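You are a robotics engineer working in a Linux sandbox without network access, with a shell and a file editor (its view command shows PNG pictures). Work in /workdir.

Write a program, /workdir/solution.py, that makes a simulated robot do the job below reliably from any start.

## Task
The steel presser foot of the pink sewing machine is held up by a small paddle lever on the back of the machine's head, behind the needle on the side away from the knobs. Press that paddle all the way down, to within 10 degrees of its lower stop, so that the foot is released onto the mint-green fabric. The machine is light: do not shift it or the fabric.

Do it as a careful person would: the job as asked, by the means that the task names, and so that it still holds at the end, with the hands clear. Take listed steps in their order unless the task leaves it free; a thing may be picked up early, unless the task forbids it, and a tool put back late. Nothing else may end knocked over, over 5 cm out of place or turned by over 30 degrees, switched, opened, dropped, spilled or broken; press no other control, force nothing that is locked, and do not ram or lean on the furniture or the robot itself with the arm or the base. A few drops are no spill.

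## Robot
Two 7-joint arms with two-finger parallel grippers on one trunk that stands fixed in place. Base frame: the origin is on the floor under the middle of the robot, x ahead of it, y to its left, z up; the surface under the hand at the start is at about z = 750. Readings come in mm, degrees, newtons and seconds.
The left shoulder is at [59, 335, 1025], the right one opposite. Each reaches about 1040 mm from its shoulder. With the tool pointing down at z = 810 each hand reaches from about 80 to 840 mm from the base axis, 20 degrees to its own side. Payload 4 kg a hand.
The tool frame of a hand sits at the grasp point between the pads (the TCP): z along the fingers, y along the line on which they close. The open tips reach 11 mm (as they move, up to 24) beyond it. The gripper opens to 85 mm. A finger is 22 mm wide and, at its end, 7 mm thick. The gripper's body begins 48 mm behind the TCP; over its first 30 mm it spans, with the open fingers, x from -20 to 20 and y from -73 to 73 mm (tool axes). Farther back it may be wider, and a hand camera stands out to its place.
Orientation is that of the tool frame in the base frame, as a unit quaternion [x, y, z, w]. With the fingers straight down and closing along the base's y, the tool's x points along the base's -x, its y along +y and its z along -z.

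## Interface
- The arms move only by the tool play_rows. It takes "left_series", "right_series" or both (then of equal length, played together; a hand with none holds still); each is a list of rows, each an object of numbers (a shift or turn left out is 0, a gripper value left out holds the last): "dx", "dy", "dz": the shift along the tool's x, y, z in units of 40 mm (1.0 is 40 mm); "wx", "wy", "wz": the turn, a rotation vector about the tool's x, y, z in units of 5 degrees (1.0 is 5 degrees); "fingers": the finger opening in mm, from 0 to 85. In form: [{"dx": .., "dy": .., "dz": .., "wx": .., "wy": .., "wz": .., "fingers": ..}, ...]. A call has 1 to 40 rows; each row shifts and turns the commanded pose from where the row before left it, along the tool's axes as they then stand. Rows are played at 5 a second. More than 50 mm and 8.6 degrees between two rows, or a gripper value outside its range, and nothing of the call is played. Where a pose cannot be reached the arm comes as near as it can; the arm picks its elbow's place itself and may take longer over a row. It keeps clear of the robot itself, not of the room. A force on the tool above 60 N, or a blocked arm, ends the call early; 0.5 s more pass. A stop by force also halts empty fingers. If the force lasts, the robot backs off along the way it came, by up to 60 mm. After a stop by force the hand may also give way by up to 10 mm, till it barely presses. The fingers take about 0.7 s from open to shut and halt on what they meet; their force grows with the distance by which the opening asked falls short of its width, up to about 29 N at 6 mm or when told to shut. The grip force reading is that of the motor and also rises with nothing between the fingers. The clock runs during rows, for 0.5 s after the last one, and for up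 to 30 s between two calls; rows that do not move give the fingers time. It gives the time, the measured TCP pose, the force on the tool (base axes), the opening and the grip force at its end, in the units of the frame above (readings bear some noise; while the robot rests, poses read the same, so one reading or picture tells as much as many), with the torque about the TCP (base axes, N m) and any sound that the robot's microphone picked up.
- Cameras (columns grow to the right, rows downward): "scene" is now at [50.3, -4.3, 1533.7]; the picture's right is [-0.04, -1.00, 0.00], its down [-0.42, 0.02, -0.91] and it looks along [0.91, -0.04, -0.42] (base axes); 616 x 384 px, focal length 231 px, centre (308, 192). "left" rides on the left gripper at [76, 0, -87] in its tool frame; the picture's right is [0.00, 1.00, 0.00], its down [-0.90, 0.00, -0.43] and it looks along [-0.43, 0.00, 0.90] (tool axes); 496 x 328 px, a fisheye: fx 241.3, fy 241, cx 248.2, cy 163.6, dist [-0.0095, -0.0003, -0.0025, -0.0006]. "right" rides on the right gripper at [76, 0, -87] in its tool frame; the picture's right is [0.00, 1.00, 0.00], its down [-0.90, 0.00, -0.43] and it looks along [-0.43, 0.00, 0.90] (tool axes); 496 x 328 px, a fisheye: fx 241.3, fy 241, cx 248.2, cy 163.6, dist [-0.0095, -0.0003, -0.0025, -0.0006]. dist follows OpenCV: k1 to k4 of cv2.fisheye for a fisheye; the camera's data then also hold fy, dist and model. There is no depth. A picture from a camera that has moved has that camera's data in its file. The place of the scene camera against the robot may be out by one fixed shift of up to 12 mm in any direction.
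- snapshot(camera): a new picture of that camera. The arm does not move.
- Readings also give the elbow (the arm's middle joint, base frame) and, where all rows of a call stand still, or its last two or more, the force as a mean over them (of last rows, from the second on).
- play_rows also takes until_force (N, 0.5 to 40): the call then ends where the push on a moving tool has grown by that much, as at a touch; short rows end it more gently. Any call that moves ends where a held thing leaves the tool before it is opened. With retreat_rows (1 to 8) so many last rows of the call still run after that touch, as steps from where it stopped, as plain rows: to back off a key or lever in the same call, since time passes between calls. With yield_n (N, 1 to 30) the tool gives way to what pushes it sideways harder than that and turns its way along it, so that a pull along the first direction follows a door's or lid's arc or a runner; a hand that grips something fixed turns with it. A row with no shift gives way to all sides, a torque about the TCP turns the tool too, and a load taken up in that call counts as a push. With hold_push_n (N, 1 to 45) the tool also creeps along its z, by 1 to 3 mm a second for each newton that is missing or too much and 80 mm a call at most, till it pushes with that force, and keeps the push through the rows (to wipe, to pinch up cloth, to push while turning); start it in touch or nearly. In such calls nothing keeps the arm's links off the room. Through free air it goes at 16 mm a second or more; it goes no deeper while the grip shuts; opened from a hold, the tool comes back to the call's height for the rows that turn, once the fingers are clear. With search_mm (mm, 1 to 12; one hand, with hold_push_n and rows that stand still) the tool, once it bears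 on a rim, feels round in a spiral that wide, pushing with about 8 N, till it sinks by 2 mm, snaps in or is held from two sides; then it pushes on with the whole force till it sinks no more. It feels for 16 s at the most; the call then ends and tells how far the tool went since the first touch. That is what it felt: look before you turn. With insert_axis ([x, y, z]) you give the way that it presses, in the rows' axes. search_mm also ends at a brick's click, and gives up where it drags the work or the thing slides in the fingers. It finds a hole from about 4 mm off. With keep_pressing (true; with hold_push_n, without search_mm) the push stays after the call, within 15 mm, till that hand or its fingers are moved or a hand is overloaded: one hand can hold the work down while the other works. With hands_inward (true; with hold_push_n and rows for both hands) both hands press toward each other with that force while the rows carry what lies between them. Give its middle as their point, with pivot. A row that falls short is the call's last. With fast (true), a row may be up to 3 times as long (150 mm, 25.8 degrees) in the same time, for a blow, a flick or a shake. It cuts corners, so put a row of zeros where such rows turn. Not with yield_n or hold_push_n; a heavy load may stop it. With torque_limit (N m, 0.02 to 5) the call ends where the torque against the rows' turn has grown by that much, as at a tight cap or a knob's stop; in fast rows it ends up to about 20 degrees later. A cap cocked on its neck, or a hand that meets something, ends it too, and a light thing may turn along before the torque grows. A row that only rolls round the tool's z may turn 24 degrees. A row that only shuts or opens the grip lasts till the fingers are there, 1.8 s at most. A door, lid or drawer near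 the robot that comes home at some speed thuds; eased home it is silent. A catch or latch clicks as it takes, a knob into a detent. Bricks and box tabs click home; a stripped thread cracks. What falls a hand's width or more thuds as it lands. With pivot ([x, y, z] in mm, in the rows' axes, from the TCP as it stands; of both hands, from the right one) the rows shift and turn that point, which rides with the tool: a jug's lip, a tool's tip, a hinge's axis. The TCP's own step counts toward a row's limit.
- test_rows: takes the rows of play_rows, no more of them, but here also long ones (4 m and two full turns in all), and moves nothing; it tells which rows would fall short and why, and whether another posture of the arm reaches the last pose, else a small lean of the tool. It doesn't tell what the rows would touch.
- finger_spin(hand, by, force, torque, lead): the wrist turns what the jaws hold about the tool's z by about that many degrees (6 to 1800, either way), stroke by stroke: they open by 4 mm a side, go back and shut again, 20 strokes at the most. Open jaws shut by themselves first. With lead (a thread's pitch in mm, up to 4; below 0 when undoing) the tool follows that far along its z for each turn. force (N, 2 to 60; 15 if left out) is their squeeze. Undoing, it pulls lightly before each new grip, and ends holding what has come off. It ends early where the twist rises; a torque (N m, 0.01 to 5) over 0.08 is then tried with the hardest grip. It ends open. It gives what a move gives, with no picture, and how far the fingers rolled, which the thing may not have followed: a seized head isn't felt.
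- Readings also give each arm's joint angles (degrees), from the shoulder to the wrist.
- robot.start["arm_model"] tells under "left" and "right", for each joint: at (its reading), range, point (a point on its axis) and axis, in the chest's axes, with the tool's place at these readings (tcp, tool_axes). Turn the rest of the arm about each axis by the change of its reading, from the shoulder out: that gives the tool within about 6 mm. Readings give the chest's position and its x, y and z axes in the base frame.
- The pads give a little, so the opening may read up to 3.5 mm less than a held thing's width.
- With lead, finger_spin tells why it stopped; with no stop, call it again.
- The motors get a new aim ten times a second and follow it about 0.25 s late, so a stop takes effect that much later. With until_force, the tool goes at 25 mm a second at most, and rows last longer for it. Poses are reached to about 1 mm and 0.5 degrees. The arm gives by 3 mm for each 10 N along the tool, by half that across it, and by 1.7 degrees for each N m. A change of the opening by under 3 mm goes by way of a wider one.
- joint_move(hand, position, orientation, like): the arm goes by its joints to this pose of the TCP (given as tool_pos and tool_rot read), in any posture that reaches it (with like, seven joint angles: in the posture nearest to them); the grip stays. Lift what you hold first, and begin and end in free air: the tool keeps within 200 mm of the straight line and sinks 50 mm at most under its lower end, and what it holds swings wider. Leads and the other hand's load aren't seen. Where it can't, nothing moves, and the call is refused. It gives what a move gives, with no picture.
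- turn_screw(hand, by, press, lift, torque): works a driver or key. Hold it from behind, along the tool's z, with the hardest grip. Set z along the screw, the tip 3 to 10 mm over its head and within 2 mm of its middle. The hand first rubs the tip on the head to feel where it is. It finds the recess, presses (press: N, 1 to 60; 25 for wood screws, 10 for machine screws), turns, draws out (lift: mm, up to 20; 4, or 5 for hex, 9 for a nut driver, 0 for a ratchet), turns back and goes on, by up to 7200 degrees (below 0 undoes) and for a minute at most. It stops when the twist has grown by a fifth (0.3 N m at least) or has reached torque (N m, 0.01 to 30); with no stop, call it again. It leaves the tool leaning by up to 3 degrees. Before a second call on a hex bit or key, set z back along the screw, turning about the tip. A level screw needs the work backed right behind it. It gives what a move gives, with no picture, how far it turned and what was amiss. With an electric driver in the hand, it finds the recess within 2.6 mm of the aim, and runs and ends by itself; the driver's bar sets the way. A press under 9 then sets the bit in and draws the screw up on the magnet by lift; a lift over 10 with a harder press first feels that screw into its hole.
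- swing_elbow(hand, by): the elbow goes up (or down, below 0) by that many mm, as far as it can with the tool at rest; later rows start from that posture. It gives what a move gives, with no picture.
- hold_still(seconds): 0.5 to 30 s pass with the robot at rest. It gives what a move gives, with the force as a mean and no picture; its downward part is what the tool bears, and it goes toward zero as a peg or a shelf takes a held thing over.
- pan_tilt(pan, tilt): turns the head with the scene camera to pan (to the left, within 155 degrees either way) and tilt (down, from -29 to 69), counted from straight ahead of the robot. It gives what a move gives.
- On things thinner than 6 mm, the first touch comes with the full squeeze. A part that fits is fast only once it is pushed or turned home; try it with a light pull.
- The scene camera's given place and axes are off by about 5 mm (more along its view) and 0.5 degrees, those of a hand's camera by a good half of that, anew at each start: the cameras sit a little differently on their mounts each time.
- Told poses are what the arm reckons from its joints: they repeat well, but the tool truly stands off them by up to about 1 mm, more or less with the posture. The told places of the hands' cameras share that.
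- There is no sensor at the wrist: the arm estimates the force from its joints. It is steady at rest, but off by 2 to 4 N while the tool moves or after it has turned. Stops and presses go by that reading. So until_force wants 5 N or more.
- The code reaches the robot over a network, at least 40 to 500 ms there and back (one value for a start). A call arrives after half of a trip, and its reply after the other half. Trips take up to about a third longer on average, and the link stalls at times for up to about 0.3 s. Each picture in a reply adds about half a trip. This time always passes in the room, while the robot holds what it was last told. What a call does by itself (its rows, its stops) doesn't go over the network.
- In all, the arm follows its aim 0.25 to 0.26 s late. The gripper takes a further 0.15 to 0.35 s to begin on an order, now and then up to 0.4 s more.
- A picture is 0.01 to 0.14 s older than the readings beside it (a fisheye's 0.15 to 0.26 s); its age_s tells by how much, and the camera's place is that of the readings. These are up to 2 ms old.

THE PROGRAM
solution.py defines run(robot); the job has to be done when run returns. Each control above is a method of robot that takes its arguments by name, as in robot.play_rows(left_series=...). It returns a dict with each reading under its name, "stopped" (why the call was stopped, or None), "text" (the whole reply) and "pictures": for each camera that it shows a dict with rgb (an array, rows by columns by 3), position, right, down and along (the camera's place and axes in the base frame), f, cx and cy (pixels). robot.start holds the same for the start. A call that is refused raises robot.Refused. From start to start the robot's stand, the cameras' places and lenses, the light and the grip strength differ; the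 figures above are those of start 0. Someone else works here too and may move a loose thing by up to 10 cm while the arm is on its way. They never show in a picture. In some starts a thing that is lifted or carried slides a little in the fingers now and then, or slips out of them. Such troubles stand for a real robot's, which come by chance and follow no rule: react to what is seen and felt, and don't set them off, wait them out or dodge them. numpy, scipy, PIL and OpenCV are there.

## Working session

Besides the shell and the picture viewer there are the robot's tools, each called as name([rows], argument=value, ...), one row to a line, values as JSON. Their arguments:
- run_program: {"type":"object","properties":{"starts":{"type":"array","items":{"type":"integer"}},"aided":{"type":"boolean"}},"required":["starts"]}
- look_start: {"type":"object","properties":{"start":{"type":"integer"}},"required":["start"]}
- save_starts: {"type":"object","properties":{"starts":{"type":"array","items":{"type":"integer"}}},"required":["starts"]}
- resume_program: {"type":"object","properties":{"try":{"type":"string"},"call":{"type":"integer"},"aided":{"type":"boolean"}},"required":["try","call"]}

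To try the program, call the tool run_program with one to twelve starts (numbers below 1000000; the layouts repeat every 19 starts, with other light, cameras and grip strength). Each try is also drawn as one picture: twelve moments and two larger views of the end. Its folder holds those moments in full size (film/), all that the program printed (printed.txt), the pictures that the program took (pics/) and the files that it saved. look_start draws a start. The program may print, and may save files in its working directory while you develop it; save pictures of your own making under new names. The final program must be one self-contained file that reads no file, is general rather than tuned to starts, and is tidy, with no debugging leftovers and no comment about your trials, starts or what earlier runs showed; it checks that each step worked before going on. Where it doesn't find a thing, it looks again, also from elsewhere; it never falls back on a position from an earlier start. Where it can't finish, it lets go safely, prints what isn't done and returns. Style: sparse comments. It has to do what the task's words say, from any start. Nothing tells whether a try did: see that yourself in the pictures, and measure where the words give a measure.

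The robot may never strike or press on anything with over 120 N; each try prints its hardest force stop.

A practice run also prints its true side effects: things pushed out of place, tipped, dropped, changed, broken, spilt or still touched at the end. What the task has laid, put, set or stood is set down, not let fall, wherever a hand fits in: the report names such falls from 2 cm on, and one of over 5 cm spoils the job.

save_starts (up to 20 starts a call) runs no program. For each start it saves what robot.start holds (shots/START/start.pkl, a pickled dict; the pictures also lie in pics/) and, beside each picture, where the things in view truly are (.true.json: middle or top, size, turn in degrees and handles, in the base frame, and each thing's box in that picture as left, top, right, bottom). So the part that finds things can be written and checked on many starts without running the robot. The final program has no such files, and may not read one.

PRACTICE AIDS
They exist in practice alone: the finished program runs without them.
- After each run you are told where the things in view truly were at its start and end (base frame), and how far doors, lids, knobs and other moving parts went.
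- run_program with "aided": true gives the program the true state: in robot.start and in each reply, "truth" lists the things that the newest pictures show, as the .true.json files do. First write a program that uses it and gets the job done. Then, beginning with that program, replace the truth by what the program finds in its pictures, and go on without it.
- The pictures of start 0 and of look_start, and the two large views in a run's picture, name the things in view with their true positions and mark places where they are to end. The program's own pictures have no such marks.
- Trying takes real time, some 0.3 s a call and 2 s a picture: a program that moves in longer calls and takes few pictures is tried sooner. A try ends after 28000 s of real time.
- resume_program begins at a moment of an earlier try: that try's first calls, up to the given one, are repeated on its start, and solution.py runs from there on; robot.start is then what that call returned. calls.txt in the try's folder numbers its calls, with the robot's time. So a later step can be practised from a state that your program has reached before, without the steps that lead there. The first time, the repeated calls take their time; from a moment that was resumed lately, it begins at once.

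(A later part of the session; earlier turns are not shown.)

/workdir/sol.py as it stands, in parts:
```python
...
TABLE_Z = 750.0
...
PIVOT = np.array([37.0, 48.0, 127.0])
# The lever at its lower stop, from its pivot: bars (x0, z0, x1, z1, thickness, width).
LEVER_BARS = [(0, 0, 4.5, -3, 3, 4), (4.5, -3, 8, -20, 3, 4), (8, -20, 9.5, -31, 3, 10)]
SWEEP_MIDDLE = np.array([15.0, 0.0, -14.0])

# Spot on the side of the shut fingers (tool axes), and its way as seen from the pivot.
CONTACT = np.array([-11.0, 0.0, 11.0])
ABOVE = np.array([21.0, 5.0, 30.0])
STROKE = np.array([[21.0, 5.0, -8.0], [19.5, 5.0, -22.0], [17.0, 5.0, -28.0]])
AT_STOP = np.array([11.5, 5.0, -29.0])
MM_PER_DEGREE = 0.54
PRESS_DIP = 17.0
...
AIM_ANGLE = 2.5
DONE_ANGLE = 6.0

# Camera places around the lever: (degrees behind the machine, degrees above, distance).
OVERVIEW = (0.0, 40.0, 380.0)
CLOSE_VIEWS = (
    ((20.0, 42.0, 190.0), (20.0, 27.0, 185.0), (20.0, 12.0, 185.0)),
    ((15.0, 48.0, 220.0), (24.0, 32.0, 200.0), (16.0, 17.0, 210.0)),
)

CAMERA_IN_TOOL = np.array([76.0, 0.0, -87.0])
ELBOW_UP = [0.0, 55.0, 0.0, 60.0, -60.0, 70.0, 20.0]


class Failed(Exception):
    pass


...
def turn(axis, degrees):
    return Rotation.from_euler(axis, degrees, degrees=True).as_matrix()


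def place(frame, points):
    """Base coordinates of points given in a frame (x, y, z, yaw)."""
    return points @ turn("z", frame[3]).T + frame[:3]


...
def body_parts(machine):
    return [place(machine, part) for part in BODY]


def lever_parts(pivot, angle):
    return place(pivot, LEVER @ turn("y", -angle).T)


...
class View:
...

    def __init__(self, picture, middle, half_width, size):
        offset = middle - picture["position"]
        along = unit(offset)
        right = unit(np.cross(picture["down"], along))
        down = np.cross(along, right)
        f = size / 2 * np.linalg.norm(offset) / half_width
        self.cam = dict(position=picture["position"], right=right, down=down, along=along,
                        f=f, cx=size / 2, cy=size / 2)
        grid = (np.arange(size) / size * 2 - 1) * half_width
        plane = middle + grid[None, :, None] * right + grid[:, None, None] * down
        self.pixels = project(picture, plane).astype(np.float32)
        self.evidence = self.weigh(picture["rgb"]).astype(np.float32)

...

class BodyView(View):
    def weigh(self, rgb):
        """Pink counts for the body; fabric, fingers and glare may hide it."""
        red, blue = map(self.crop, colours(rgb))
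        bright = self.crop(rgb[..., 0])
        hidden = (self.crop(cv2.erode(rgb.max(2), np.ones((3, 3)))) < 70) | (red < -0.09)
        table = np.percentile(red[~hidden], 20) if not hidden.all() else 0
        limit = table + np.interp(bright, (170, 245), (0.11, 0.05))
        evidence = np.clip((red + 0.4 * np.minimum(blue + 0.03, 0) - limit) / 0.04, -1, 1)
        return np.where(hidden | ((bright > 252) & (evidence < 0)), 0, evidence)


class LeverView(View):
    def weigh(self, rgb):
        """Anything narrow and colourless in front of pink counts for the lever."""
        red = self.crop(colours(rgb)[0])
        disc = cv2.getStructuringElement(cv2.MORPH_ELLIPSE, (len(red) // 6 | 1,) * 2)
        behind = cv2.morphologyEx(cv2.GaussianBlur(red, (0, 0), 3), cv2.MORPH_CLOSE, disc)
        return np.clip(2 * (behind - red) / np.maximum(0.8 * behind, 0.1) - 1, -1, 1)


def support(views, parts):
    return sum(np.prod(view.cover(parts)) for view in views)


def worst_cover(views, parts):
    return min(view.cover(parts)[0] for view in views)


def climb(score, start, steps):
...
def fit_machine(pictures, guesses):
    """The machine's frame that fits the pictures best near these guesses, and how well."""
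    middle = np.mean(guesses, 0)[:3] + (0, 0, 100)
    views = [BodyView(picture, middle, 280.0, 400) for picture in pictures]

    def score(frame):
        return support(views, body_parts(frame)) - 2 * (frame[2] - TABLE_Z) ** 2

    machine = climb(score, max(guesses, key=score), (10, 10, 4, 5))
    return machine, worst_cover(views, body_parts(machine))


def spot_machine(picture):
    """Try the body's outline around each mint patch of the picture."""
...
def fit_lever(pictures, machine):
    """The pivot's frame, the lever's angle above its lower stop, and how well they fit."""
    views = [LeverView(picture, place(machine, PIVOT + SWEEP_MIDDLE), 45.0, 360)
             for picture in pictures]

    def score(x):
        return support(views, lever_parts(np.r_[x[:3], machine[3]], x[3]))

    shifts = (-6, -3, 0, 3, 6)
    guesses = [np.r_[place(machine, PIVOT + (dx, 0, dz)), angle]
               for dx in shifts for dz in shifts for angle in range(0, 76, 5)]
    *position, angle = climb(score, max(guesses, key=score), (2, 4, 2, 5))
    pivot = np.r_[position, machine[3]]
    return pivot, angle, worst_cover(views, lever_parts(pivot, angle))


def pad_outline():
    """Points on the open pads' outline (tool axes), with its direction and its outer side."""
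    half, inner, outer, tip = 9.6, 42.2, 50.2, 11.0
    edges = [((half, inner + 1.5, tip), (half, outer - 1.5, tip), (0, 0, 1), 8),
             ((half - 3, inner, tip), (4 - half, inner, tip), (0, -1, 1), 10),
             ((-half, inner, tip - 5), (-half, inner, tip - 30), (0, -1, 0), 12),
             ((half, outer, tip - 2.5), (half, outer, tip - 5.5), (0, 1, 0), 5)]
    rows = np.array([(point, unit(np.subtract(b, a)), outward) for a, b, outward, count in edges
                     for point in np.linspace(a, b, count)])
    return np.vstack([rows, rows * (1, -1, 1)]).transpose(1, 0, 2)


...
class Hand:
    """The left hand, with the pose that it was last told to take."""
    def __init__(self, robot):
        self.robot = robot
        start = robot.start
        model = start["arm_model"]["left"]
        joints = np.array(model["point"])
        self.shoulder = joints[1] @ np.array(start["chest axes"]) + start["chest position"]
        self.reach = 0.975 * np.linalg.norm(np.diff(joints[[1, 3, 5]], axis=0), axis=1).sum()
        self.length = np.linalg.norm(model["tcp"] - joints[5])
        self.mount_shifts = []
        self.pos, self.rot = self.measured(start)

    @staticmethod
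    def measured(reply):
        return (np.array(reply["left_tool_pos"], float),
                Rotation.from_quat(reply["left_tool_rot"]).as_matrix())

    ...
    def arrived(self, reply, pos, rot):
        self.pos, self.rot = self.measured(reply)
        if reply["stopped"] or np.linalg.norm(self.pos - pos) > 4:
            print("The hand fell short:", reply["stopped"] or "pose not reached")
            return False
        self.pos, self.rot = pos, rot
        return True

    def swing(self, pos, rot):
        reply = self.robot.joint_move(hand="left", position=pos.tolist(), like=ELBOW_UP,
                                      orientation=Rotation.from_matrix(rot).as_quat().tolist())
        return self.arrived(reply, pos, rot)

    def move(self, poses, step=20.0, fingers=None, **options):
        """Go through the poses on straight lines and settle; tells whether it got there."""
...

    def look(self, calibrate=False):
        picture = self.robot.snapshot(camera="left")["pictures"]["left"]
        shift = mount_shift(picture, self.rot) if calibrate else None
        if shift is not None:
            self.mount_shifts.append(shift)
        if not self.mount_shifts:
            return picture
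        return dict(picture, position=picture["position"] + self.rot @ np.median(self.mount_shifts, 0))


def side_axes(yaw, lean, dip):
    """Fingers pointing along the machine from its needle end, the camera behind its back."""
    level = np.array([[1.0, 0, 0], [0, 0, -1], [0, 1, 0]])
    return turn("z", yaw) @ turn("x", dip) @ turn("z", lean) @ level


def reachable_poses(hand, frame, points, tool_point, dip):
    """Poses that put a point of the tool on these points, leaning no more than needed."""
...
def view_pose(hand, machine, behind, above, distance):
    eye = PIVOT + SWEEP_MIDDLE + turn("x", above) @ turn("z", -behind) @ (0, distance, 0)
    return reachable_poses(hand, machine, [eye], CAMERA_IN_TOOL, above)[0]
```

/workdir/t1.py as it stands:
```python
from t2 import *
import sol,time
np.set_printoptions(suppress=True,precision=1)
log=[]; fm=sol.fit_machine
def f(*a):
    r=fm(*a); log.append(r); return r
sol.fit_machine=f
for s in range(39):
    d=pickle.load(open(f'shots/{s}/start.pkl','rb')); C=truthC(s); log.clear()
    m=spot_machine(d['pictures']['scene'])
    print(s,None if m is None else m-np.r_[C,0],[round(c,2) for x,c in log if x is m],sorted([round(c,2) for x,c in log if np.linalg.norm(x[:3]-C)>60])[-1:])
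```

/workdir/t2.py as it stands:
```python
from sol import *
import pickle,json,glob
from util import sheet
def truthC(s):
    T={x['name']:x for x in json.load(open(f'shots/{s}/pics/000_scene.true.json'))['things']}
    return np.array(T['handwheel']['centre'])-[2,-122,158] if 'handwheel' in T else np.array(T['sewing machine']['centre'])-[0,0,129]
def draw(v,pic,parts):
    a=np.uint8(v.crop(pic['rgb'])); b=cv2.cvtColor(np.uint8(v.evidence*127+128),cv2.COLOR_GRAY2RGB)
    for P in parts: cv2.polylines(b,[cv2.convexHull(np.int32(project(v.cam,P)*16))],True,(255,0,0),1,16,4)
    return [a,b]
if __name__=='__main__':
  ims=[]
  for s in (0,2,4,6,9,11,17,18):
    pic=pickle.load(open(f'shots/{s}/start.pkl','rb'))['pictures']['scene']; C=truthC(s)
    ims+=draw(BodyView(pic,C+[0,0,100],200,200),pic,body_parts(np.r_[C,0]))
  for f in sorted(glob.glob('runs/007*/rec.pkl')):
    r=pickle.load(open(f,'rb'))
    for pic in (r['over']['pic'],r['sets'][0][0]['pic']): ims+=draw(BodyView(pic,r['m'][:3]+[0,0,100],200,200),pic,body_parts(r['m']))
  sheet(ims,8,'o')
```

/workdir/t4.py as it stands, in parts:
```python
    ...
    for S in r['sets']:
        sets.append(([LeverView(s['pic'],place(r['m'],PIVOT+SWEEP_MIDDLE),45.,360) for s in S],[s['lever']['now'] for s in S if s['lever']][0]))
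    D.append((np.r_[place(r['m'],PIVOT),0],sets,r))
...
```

View /workdir/pics/o.png

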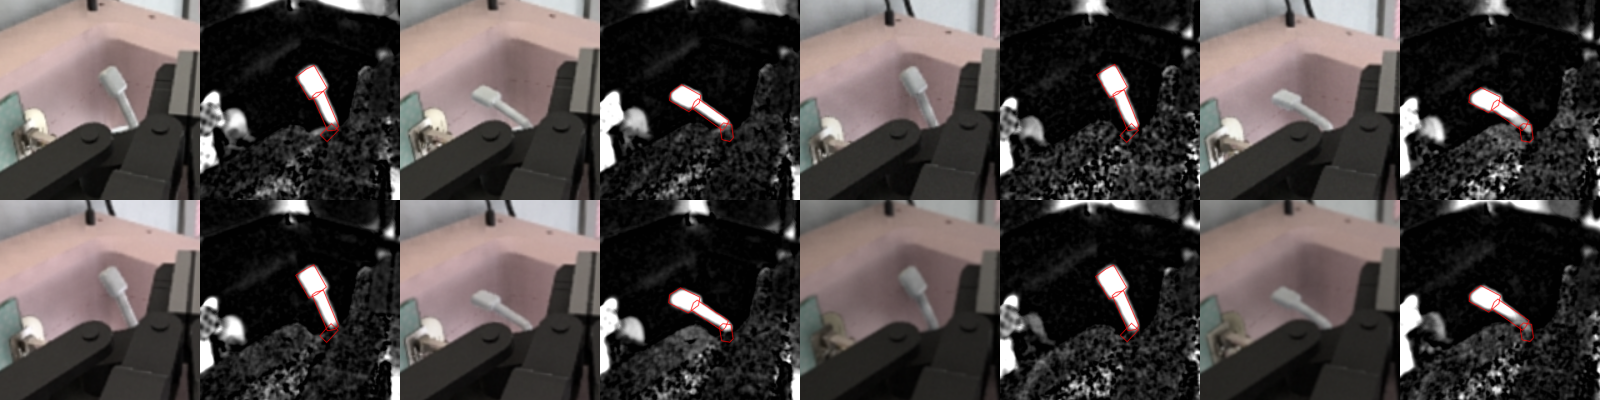

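```bash
cd /workdir; python3 - <<'E'
s=open('sol.py').read()
def rep(a,b):
    global s
    assert s.count(a)==1,a
    s=s.replace(a,b)
rep("LEVER_BARS = [(0, 0, 4.5, -3, 3, 4), (4.5, -3, 8, -20, 3, 4), (8, -20, 9.5, -31, 3, 10)]",
"""LEVER_BARS = [
    (-2.0, -0.2, 4.7, -2.4, 4.2, 3.2),
    (4.7, -2.4, 8.4, -19.5, 4.2, 3.2),
    (8.4, -19.5, 9.1, -30.6, 4.6, 8.6),
]""")
rep("9.6, 42.2, 50.2, 11.0","9.6, 41.9, 49.9, 10.1")
rep("AT_STOP = np.array([11.5, 5.0, -29.0])","AT_STOP = np.array([10.6, 5.0, -29.0])")
rep("""STROKE = np.array([[21.0, 5.0, -8.0], [19.5, 5.0, -22.0], [17.0, 5.0, -28.0]])""","""STROKE = np.array([[20.0, 5.0, -8.0], [18.5, 5.0, -22.0], [16.0, 5.0, -29.0]])""")
rep("ABOVE = np.array([21.0, 5.0, 30.0])","ENTRY = np.array([20.0, 65.0, 45.0])\nABOVE = np.array([20.0, 5.0, 30.0])")
rep("MM_PER_DEGREE = 0.54","WAY_OUT = np.array([[7.0, 0.0, 0.0], [7.0, 70.0, 25.0]])\nMM_PER_DEGREE = 0.54")
rep('''OVERVIEW = (0.0, 40.0, 380.0)
CLOSE_VIEWS = (
    ((20.0, 42.0, 190.0), (20.0, 27.0, 185.0), (20.0, 12.0, 185.0)),
    ((15.0, 48.0, 220.0), (24.0, 32.0, 200.0), (16.0, 17.0, 210.0)),
)''','''OVERVIEW = (0, 40, 380)
HALFWAY = (13, 28, 280)
CLOSE_VIEWS = (
    ((20, 42, 190), (20, 12, 185), (20, 27, 185)),
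    ((17, 47, 215), (17, 17, 210), (23, 32, 200)),
)''')
rep("(170, 245), (0.11, 0.05)","(170, 245), (0.09, 0.05)")
rep('''    middle = np.mean(guesses, 0)[:3] + (0, 0, 100)
    views = [BodyView(picture, middle, 280.0, 400) for picture in pictures]

    def score(frame):
        return support(views, body_parts(frame)) - 2 * (frame[2] - TABLE_Z) ** 2

    machine = climb(score, max(guesses, key=score), (10, 10, 4, 5))
    return machine, worst_cover(views, body_parts(machine))
''','''    def views_around(frame):
        return [BodyView(picture, frame[:3] + (0, 0, 100), 280.0, 400) for picture in pictures]

    def score(frame):
        return support(views, body_parts(frame)) - 5 * (frame[2] - TABLE_Z) ** 2

    views = views_around(np.mean(guesses, 0))
    machine = climb(score, max(guesses, key=score), (10, 10, 4, 5))
    return machine, worst_cover(views_around(machine), body_parts(machine))
''')
rep('''    views = [LeverView(picture, place(machine, PIVOT + SWEEP_MIDDLE), 45.0, 360)
             for picture in pictures]
''','''    views = [LeverView(picture, place(machine, PIVOT + SWEEP_MIDDLE)) for picture in pictures]
''')
rep(", 280.0, 400)",")")
rep("def __init__(self, picture, middle, half_width, size):\n","def __init__(self, picture, middle):\n        half_width, size = self.HALF_WIDTH, self.SIZE\n")
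rep("class BodyView(View):\n","class BodyView(View):\n    HALF_WIDTH, SIZE = 280.0, 400\n\n")
rep("class LeverView(View):\n","class LeverView(View):\n    HALF_WIDTH, SIZE = 45.0, 360\n\n")
rep("(len(red) // 6 | 1,) * 2","(61, 61)")
rep('''def pad_outline():''','''def refit_pivot(picture, pivot, angle):
    """The pivot's frame by a last look at the paddle; None if it is no longer there."""
    view = LeverView(picture, place(pivot, SWEEP_MIDDLE))

    def shifted(by):
        return np.r_[place(pivot, np.array([by[0], 0, by[1]])), pivot[3]]

    def paddle(by):
        return lever_parts(shifted(by), angle)[-1:]

    by = climb(lambda by: support([view], paddle(by)), (0, 0), (1, 1))
    return shifted(by) if np.hypot(*by) < 4 and worst_cover([view], paddle(by)) > 0.3 else None


def pad_outline():''')
rep('''        if not self.mount_shifts:
            return picture
        return dict(picture, position=picture["position"] + self.rot @ np.median(self.mount_shifts, 0))
''','''        if not self.mount_shifts:
            return picture
        shift = np.median(self.mount_shifts, 0)
        return dict(picture, position=picture["position"] + self.rot @ shift)
''')
rep("        self.mount_shifts = []\n","        self.mount_shifts = []\n        self.clear_pose = None\n")
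rep('''    def look(self, calibrate''','''    def withdraw(self):
        return self.clear_pose is None or self.move([self.clear_pose], fingers=OPEN)

    def look(self, calibrate''')
rep('''        return self.arrived(reply, pos, rot)

    def move''','''        return self.arrived(reply, pos, rot) and self.move([], fingers=OPEN)

    def move''')
rep("ELBOW_UP = ","OPEN, SHUT = 85.0, 0.0\nLOOKOUT = np.array([540.0, 220.0, 1130.0])\nELBOW_UP = ")
s+='''

# The job

def find_machine(robot, hand):
    def pictures():
        for pan in (0, -25, 25):
            robot.pan_tilt(pan=pan, tilt=42)
            yield robot.snapshot(camera="scene")["pictures"]["scene"]
        yield hand.look()
        if hand.swing(LOOKOUT, side_axes(0, 50, 55)):
            yield hand.look(calibrate=True)
            yield robot.snapshot(camera="scene")["pictures"]["scene"]

    for picture in pictures():
        machine = spot_machine(picture)
        if machine is not None:
            return machine
    raise Failed("the sewing machine was not found")


def look_from(hand, machine, view, slack):
    """A picture from that view and the machine's frame in it, unless it has been moved."""
    if not hand.move([view_pose(hand, machine, *view)], fingers=OPEN):
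        raise Retry("a place to look from was not reached")
    picture = hand.look(calibrate=True)
    seen, cover = fit_machine([picture], [machine])
    if cover < 0.2 or np.linalg.norm(place(seen, PIVOT) - place(machine, PIVOT)) > slack:
        raise Retry("the machine is not where it was seen before")
    return picture, seen


def approach(robot, hand):
    """Bring the hand to the machine's needle end; gives the machine's frame."""
    hand.clear_pose = None
    pose = view_pose(hand, find_machine(robot, hand), *OVERVIEW)
    if not hand.swing(*pose):
        raise Retry("the machine's side was not reached")
    machine = find_machine(robot, hand)
    hand.clear_pose = view_pose(hand, machine, *OVERVIEW)
    if not hand.withdraw():
        raise Retry("the machine's side was not reached")
    return look_from(hand, machine, HALFWAY, slack=45)[1]


def measure_lever(hand, machine, views):
    pictures = [look_from(hand, machine, view, slack=20)[0] for view in views]
    if not hand.mount_shifts:
        raise Retry("the pads were not made out in the hand's pictures")
    machine, _ = fit_machine(pictures, [machine])
    pivot, angle, cover = fit_lever(pictures, machine)
    if cover < 0.3 or np.linalg.norm(pivot[:3] - place(machine, PIVOT)) > 10:
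        raise Retry("the paddle was not made out")
    return machine, pivot, angle


def press(hand, pivot, angle, aim):
    """Stroke the paddle down and inward with the side of the shut fingers, to that angle."""
    way = [ENTRY, ABOVE, *STROKE, AT_STOP + (aim * MM_PER_DEGREE, 0, 0)]
    entry, above, *stroke = reachable_poses(hand, pivot, way, CONTACT, PRESS_DIP)
    axes = turn("z", pivot[3])
    if not hand.move([entry], fingers=SHUT):
        raise Retry("the fingers did not get ready")
    try:
        if not hand.move([above], step=5, until_force=GUARD_FORCE):
            raise Retry("the way to the paddle is blocked")
        seen = refit_pivot(hand.look(), pivot, angle)
        if seen is None:
            raise Retry("the paddle is not under the fingers")
        *stroke, (end, rot) = [(pos + seen[:3] - pivot[:3], rot) for pos, rot in stroke]
        free = hand.move(stroke, step=3, until_force=GUARD_FORCE)
        for _ in range(5):
            gap = (hand.read_pos - end) @ axes[:, 0]
            if not free or gap < 0.5:
                break
            free = hand.move([(hand.pos - 0.8 * gap * axes[:, 0], rot)],
                             step=1, until_force=GUARD_FORCE)
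    finally:
        hand.move([(hand.pos + axes @ step, hand.rot) for step in WAY_OUT], step=5)


def lower_paddle(hand, machine, views):
    """Press and measure again until the paddle is seen at its stop; gives its angle."""
    aim = AIM_ANGLE
    machine, pivot, angle = measure_lever(hand, machine, views)
    for _ in range(3):
        if angle <= DONE_ANGLE:
            break
        press(hand, pivot, angle, aim)
        machine, pivot, angle = measure_lever(hand, machine, views)
        if angle < 2 * ALLOWED_ANGLE:
            aim -= min(angle - AIM_ANGLE - 1, 4)
    if angle > ALLOWED_ANGLE:
        raise Retry(f"the paddle is still {angle:.0f} degrees above its stop")
    return angle


def run(robot):
    hand = Hand(robot)
    try:
        hand.look(calibrate=True)
        for attempt in range(4):
            try:
                angle = lower_paddle(hand, approach(robot, hand), CLOSE_VIEWS[attempt % 2])
                print(f"Done: the paddle is {max(angle, 0):.1f} degrees above its lower stop.")
                return
            except (Retry, robot.Refused) as trouble:
                print("Looking again:", trouble)
            finally:
                if not hand.withdraw():
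                    print("Not done: the hand did not get all the way back.")
        raise Failed("no attempt worked")
    except (Failed, robot.Refused) as trouble:
        print("Not done: the paddle is not known to be down;", trouble)
'''
rep("class Failed(Exception):\n    pass\n",'class Retry(Exception):\n    """A step did not work; back off and begin again."""\n\n\nclass Failed(Exception):\n    """The job cannot be done."""\n')
rep("DONE_ANGLE = 6.0\n","DONE_ANGLE = 5.5\nALLOWED_ANGLE = 8.5\nGUARD_FORCE = 9.0\n")
rep("        self.pos, self.rot = self.measured(reply)\n","        self.pos, self.rot = self.measured(reply)\n        self.read_pos = self.pos\n")
rep("        self.pos, self.rot = self.measured(start)\n","        self.pos, self.rot = self.measured(start)\n        self.read_pos = self.pos\n")
open('sol.py','w').write(s)
E
cat > dev2.py <<'E'

import pickle
_run=run
def run(robot):
    log=[]
    class Spy:
        Refused=robot.Refused; start=robot.start
        def __getattr__(s,n):
            def f(**k):
                r=getattr(robot,n)(**k); log.append(('call',n,k,r)); return r
            return f
    G=globals()
    for n in ('fit_machine','fit_lever','refit_pivot','mount_shift','spot_machine','look_from'):
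        def w(*a,_f=G[n],_n=n,**k):
            r=_f(*a,**k); log.append(('fn',_n,None,r)); return r
        G[n]=w
    try: _run(Spy())
    finally: pickle.dump(log,open('log.pkl','wb'))
E
cat sol.py dev2.py > solution.py
sed -i 's/,45.,360)/)/' t3.py t4.py; python3 t3.py;  python3 t1.py | awk '{printf "%s | ", $0} END{print ""}' | tr -s ' '
```

```text
runs/007_start16/rec.pkl [1.7 2.  2.7] [2.  1.9 3.1] [2.2 1.7 3.2] [2.  1.7 2.9] [2.1 2.1 3.2]
 scene [ 9.2 -0.4  0.6 -0.1]  over [-1.3  0.2 -0.5  0.3]
 both [1.5 2.1 6.6 0.7] 0.41
  close [-0.3  1.3  1.8 -0.5] 0.54 lever [0.3 1.5 1.4] 54.3 [54.2] 0.69 0.7
  close [-0.4  1.   1.8 -0.3] 0.54 lever [0.5 1.8 1.6] 12.8 [12.7] 0.68 0.7
  close [-0.5  1.1  1.5 -0.3] 0.54 lever [0.2 1.3 1.5] 6.5 [6.0] 0.69 0.7
runs/007_start17/rec.pkl [ 0.4 -0.5 -2.5] [ 0.2 -0.  -2.9] [ 0.1 -0.7 -2.8] [ 0.5 -0.2 -2.4] [ 0.5 -0.6 -2.3]
 scene [14.9 -3.8  1.2  0. ]  over [ 5.2  2.9 -0.3 -0.1]
 both [ 6.6 -3.4  5.2 -0. ] 0.49
  close [ 2.9  0.9 -0.4 -0.2] 0.52 lever [ 2.2  0.6 -0.8] 54.7 [54.2] 0.72 0.7
  close [ 3.   0.7 -0.5 -0.1] 0.52 lever [ 2.   0.3 -0.8] 11.8 [11.5] 0.69 0.7
  close [ 2.9  0.4 -0.9  0. ] 0.53 lever [ 2.6  1.2 -0.2] 1.4 [1.3] 0.68 0.7
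runs/007_start2/rec.pkl [ 1.   1.6 -0.9] [ 1.1  1.8 -0.8] [ 1.4  1.7 -0.6] [ 0.7  2.2 -1. ] [ 1.1  2.3 -0.7]
 scene [18.   0.1  1.4  0. ]  over [ 1.5  1.9 -0.1 -0.5]
 both [ 4.6  3.7  8.5 -0.3] 0.47
  close [0.7 0.2 0.4 0.1] 0.53 lever [1.1 1.  0.8] 54.1 [54.2] 0.76 0.7
  close [0.3 0.3 0.1 0.1] 0.53 lever [0.5 0.5 0.6] 11.3 [10.7] 0.72 0.7
  close [ 0.4  0.2  0.2 -0.1] 0.53 lever [0.8 0.4 0.6] 1.7 [1.6] 0.62 0.7
runs/007_start4/rec.pkl [-1.  -1.7  0.6] [-1.  -2.   0.8] [-1.3 -2.   0.4] [-1.2 -1.2  0.6] [-1.  -1.6  0.7]
 scene [13.2  3.5  2.1  0. ]  over [ 1.2  0.7 -1.5 -0.3]
 both [ 4.8  5.1  5.9 -0.3] 0.33
  close [ 1.  -0.1 -0.3 -0.2] 0.54 lever [ 1.2  0.  -0.3] 53.7 [54.2] 0.75 0.7
  close [ 0.8 -0.4  0.4 -0.3] 0.53 lever [1.6 0.4 0. ] 11.9 [12.8] 0.72 0.7
  close [ 1.2 -0.   0.1 -0.5] 0.53 lever [ 1.8  0.8 -0.1] 6.5 [7.0] 0.76 0.7
0 [14.9 -2.6 2.1 0.3] [0.7] [0.0] | 1 [ 9.7 -5.4 2.2 -0.3] [0.75] [-0.25] | 2 [19.3 2.4 1.3 -0.7] [0.72] [-0.03] | 3 [ 9.5 9.4 0.2 -0.5] [0.61] [-0.4] | 4 [ 7.7 3.7 -0. -2. ] [0.63] [0.0] | 5 [ 7.8 5.3 0.6 -0.3] [0.71] [0.08] | 6 [ 4.3 7.1 0.2 -0.3] [0.74] [-0.26] | 7 [12.6 1.5 0.6 0.3] [0.77] [-0.41] | 8 [20. -1.5 2.5 -0.3] [0.74] [0.06] | 9 [16.4 -7.3 1.2 -0.3] [0.74] [-0.05] | 10 [12.7 12.5 1.8 0.1] [0.76] [-0.29] | 11 [8.5 0.2 0.7 0.7] [0.76] [-0.35] | 12 [15.1 1.4 2.8 -0.7] [0.77] [0.0] | 13 [ 4.3 -0.5 1. -0.6] [0.74] [-0.0] | 14 [ 8.7 0.3 1. -0.4] [0.65] [-0.26] | 15 [10.1 5. -1.8 -0.8] [0.65] [0.0] | 16 [ 9.4 0.6 0.9 -0.7] [0.74] [-0.29] | 17 [13.6 -3.7 1.7 0.1] [0.64] [0.0] | 18 [ 5.3 -4.4 1. -0.7] [0.67] [0.0] | 19 [ 8.7 6. -0.3 0.2] [0.74] [0.0] | 20 [10.7 2.5 0.1 0.3] [0.73] [0.02] | 21 [11.6 8.3 0.9 -0.4] [0.73] [0.02] | 22 [14.4 -2.5 0.6 0.3] [0.76] [-0.31] | 23 [ 9.7 -0.6 0.5 -0.4] [0.68] [0.0] | 24 [-2.6 -0.4 0.3 0.2] [0.72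] [0.0] | 25 [20.8 0.4 3.7 1. ] [0.77] [0.0] | 26 [-1.2 3. -0. -1.6] [0.73] [-0.43] | 27 [-1.1 0.5 0.3 -0.3] [0.64] [0.0] | 28 [28.9 7.5 1.6 0.3] [0.7] [0.05] | 29 [16.4 4.4 2.1 0.1] [0.67] [0.07] | 30 [18.6 1.7 0.6 1. ] [0.69] [0.0] | 31 [ 5. 6.7 1.4 -0. ] [0.69] [0.0] | 32 [14.2 -5.3 1.7 -0.7] [0.77] [0.0] | 33 [ 2.3 0.6 1.4 -1. ] [0.73] [0.0] | 34 [12.4 2.5 1.4 -0.3] [0.69] [0.0] | 35 [15.1 2.8 2.6 -0.5] [0.79] [0.07] | 36 [11.3 2.8 1.9 0.5] [0.77] [0.24] | 37 [11.7 9.2 3.1 -0. ] [0.69] [0.03] | 38 [ 7.7 -3.7 1.3 -0.3] [0.78] [0.0] | 
```

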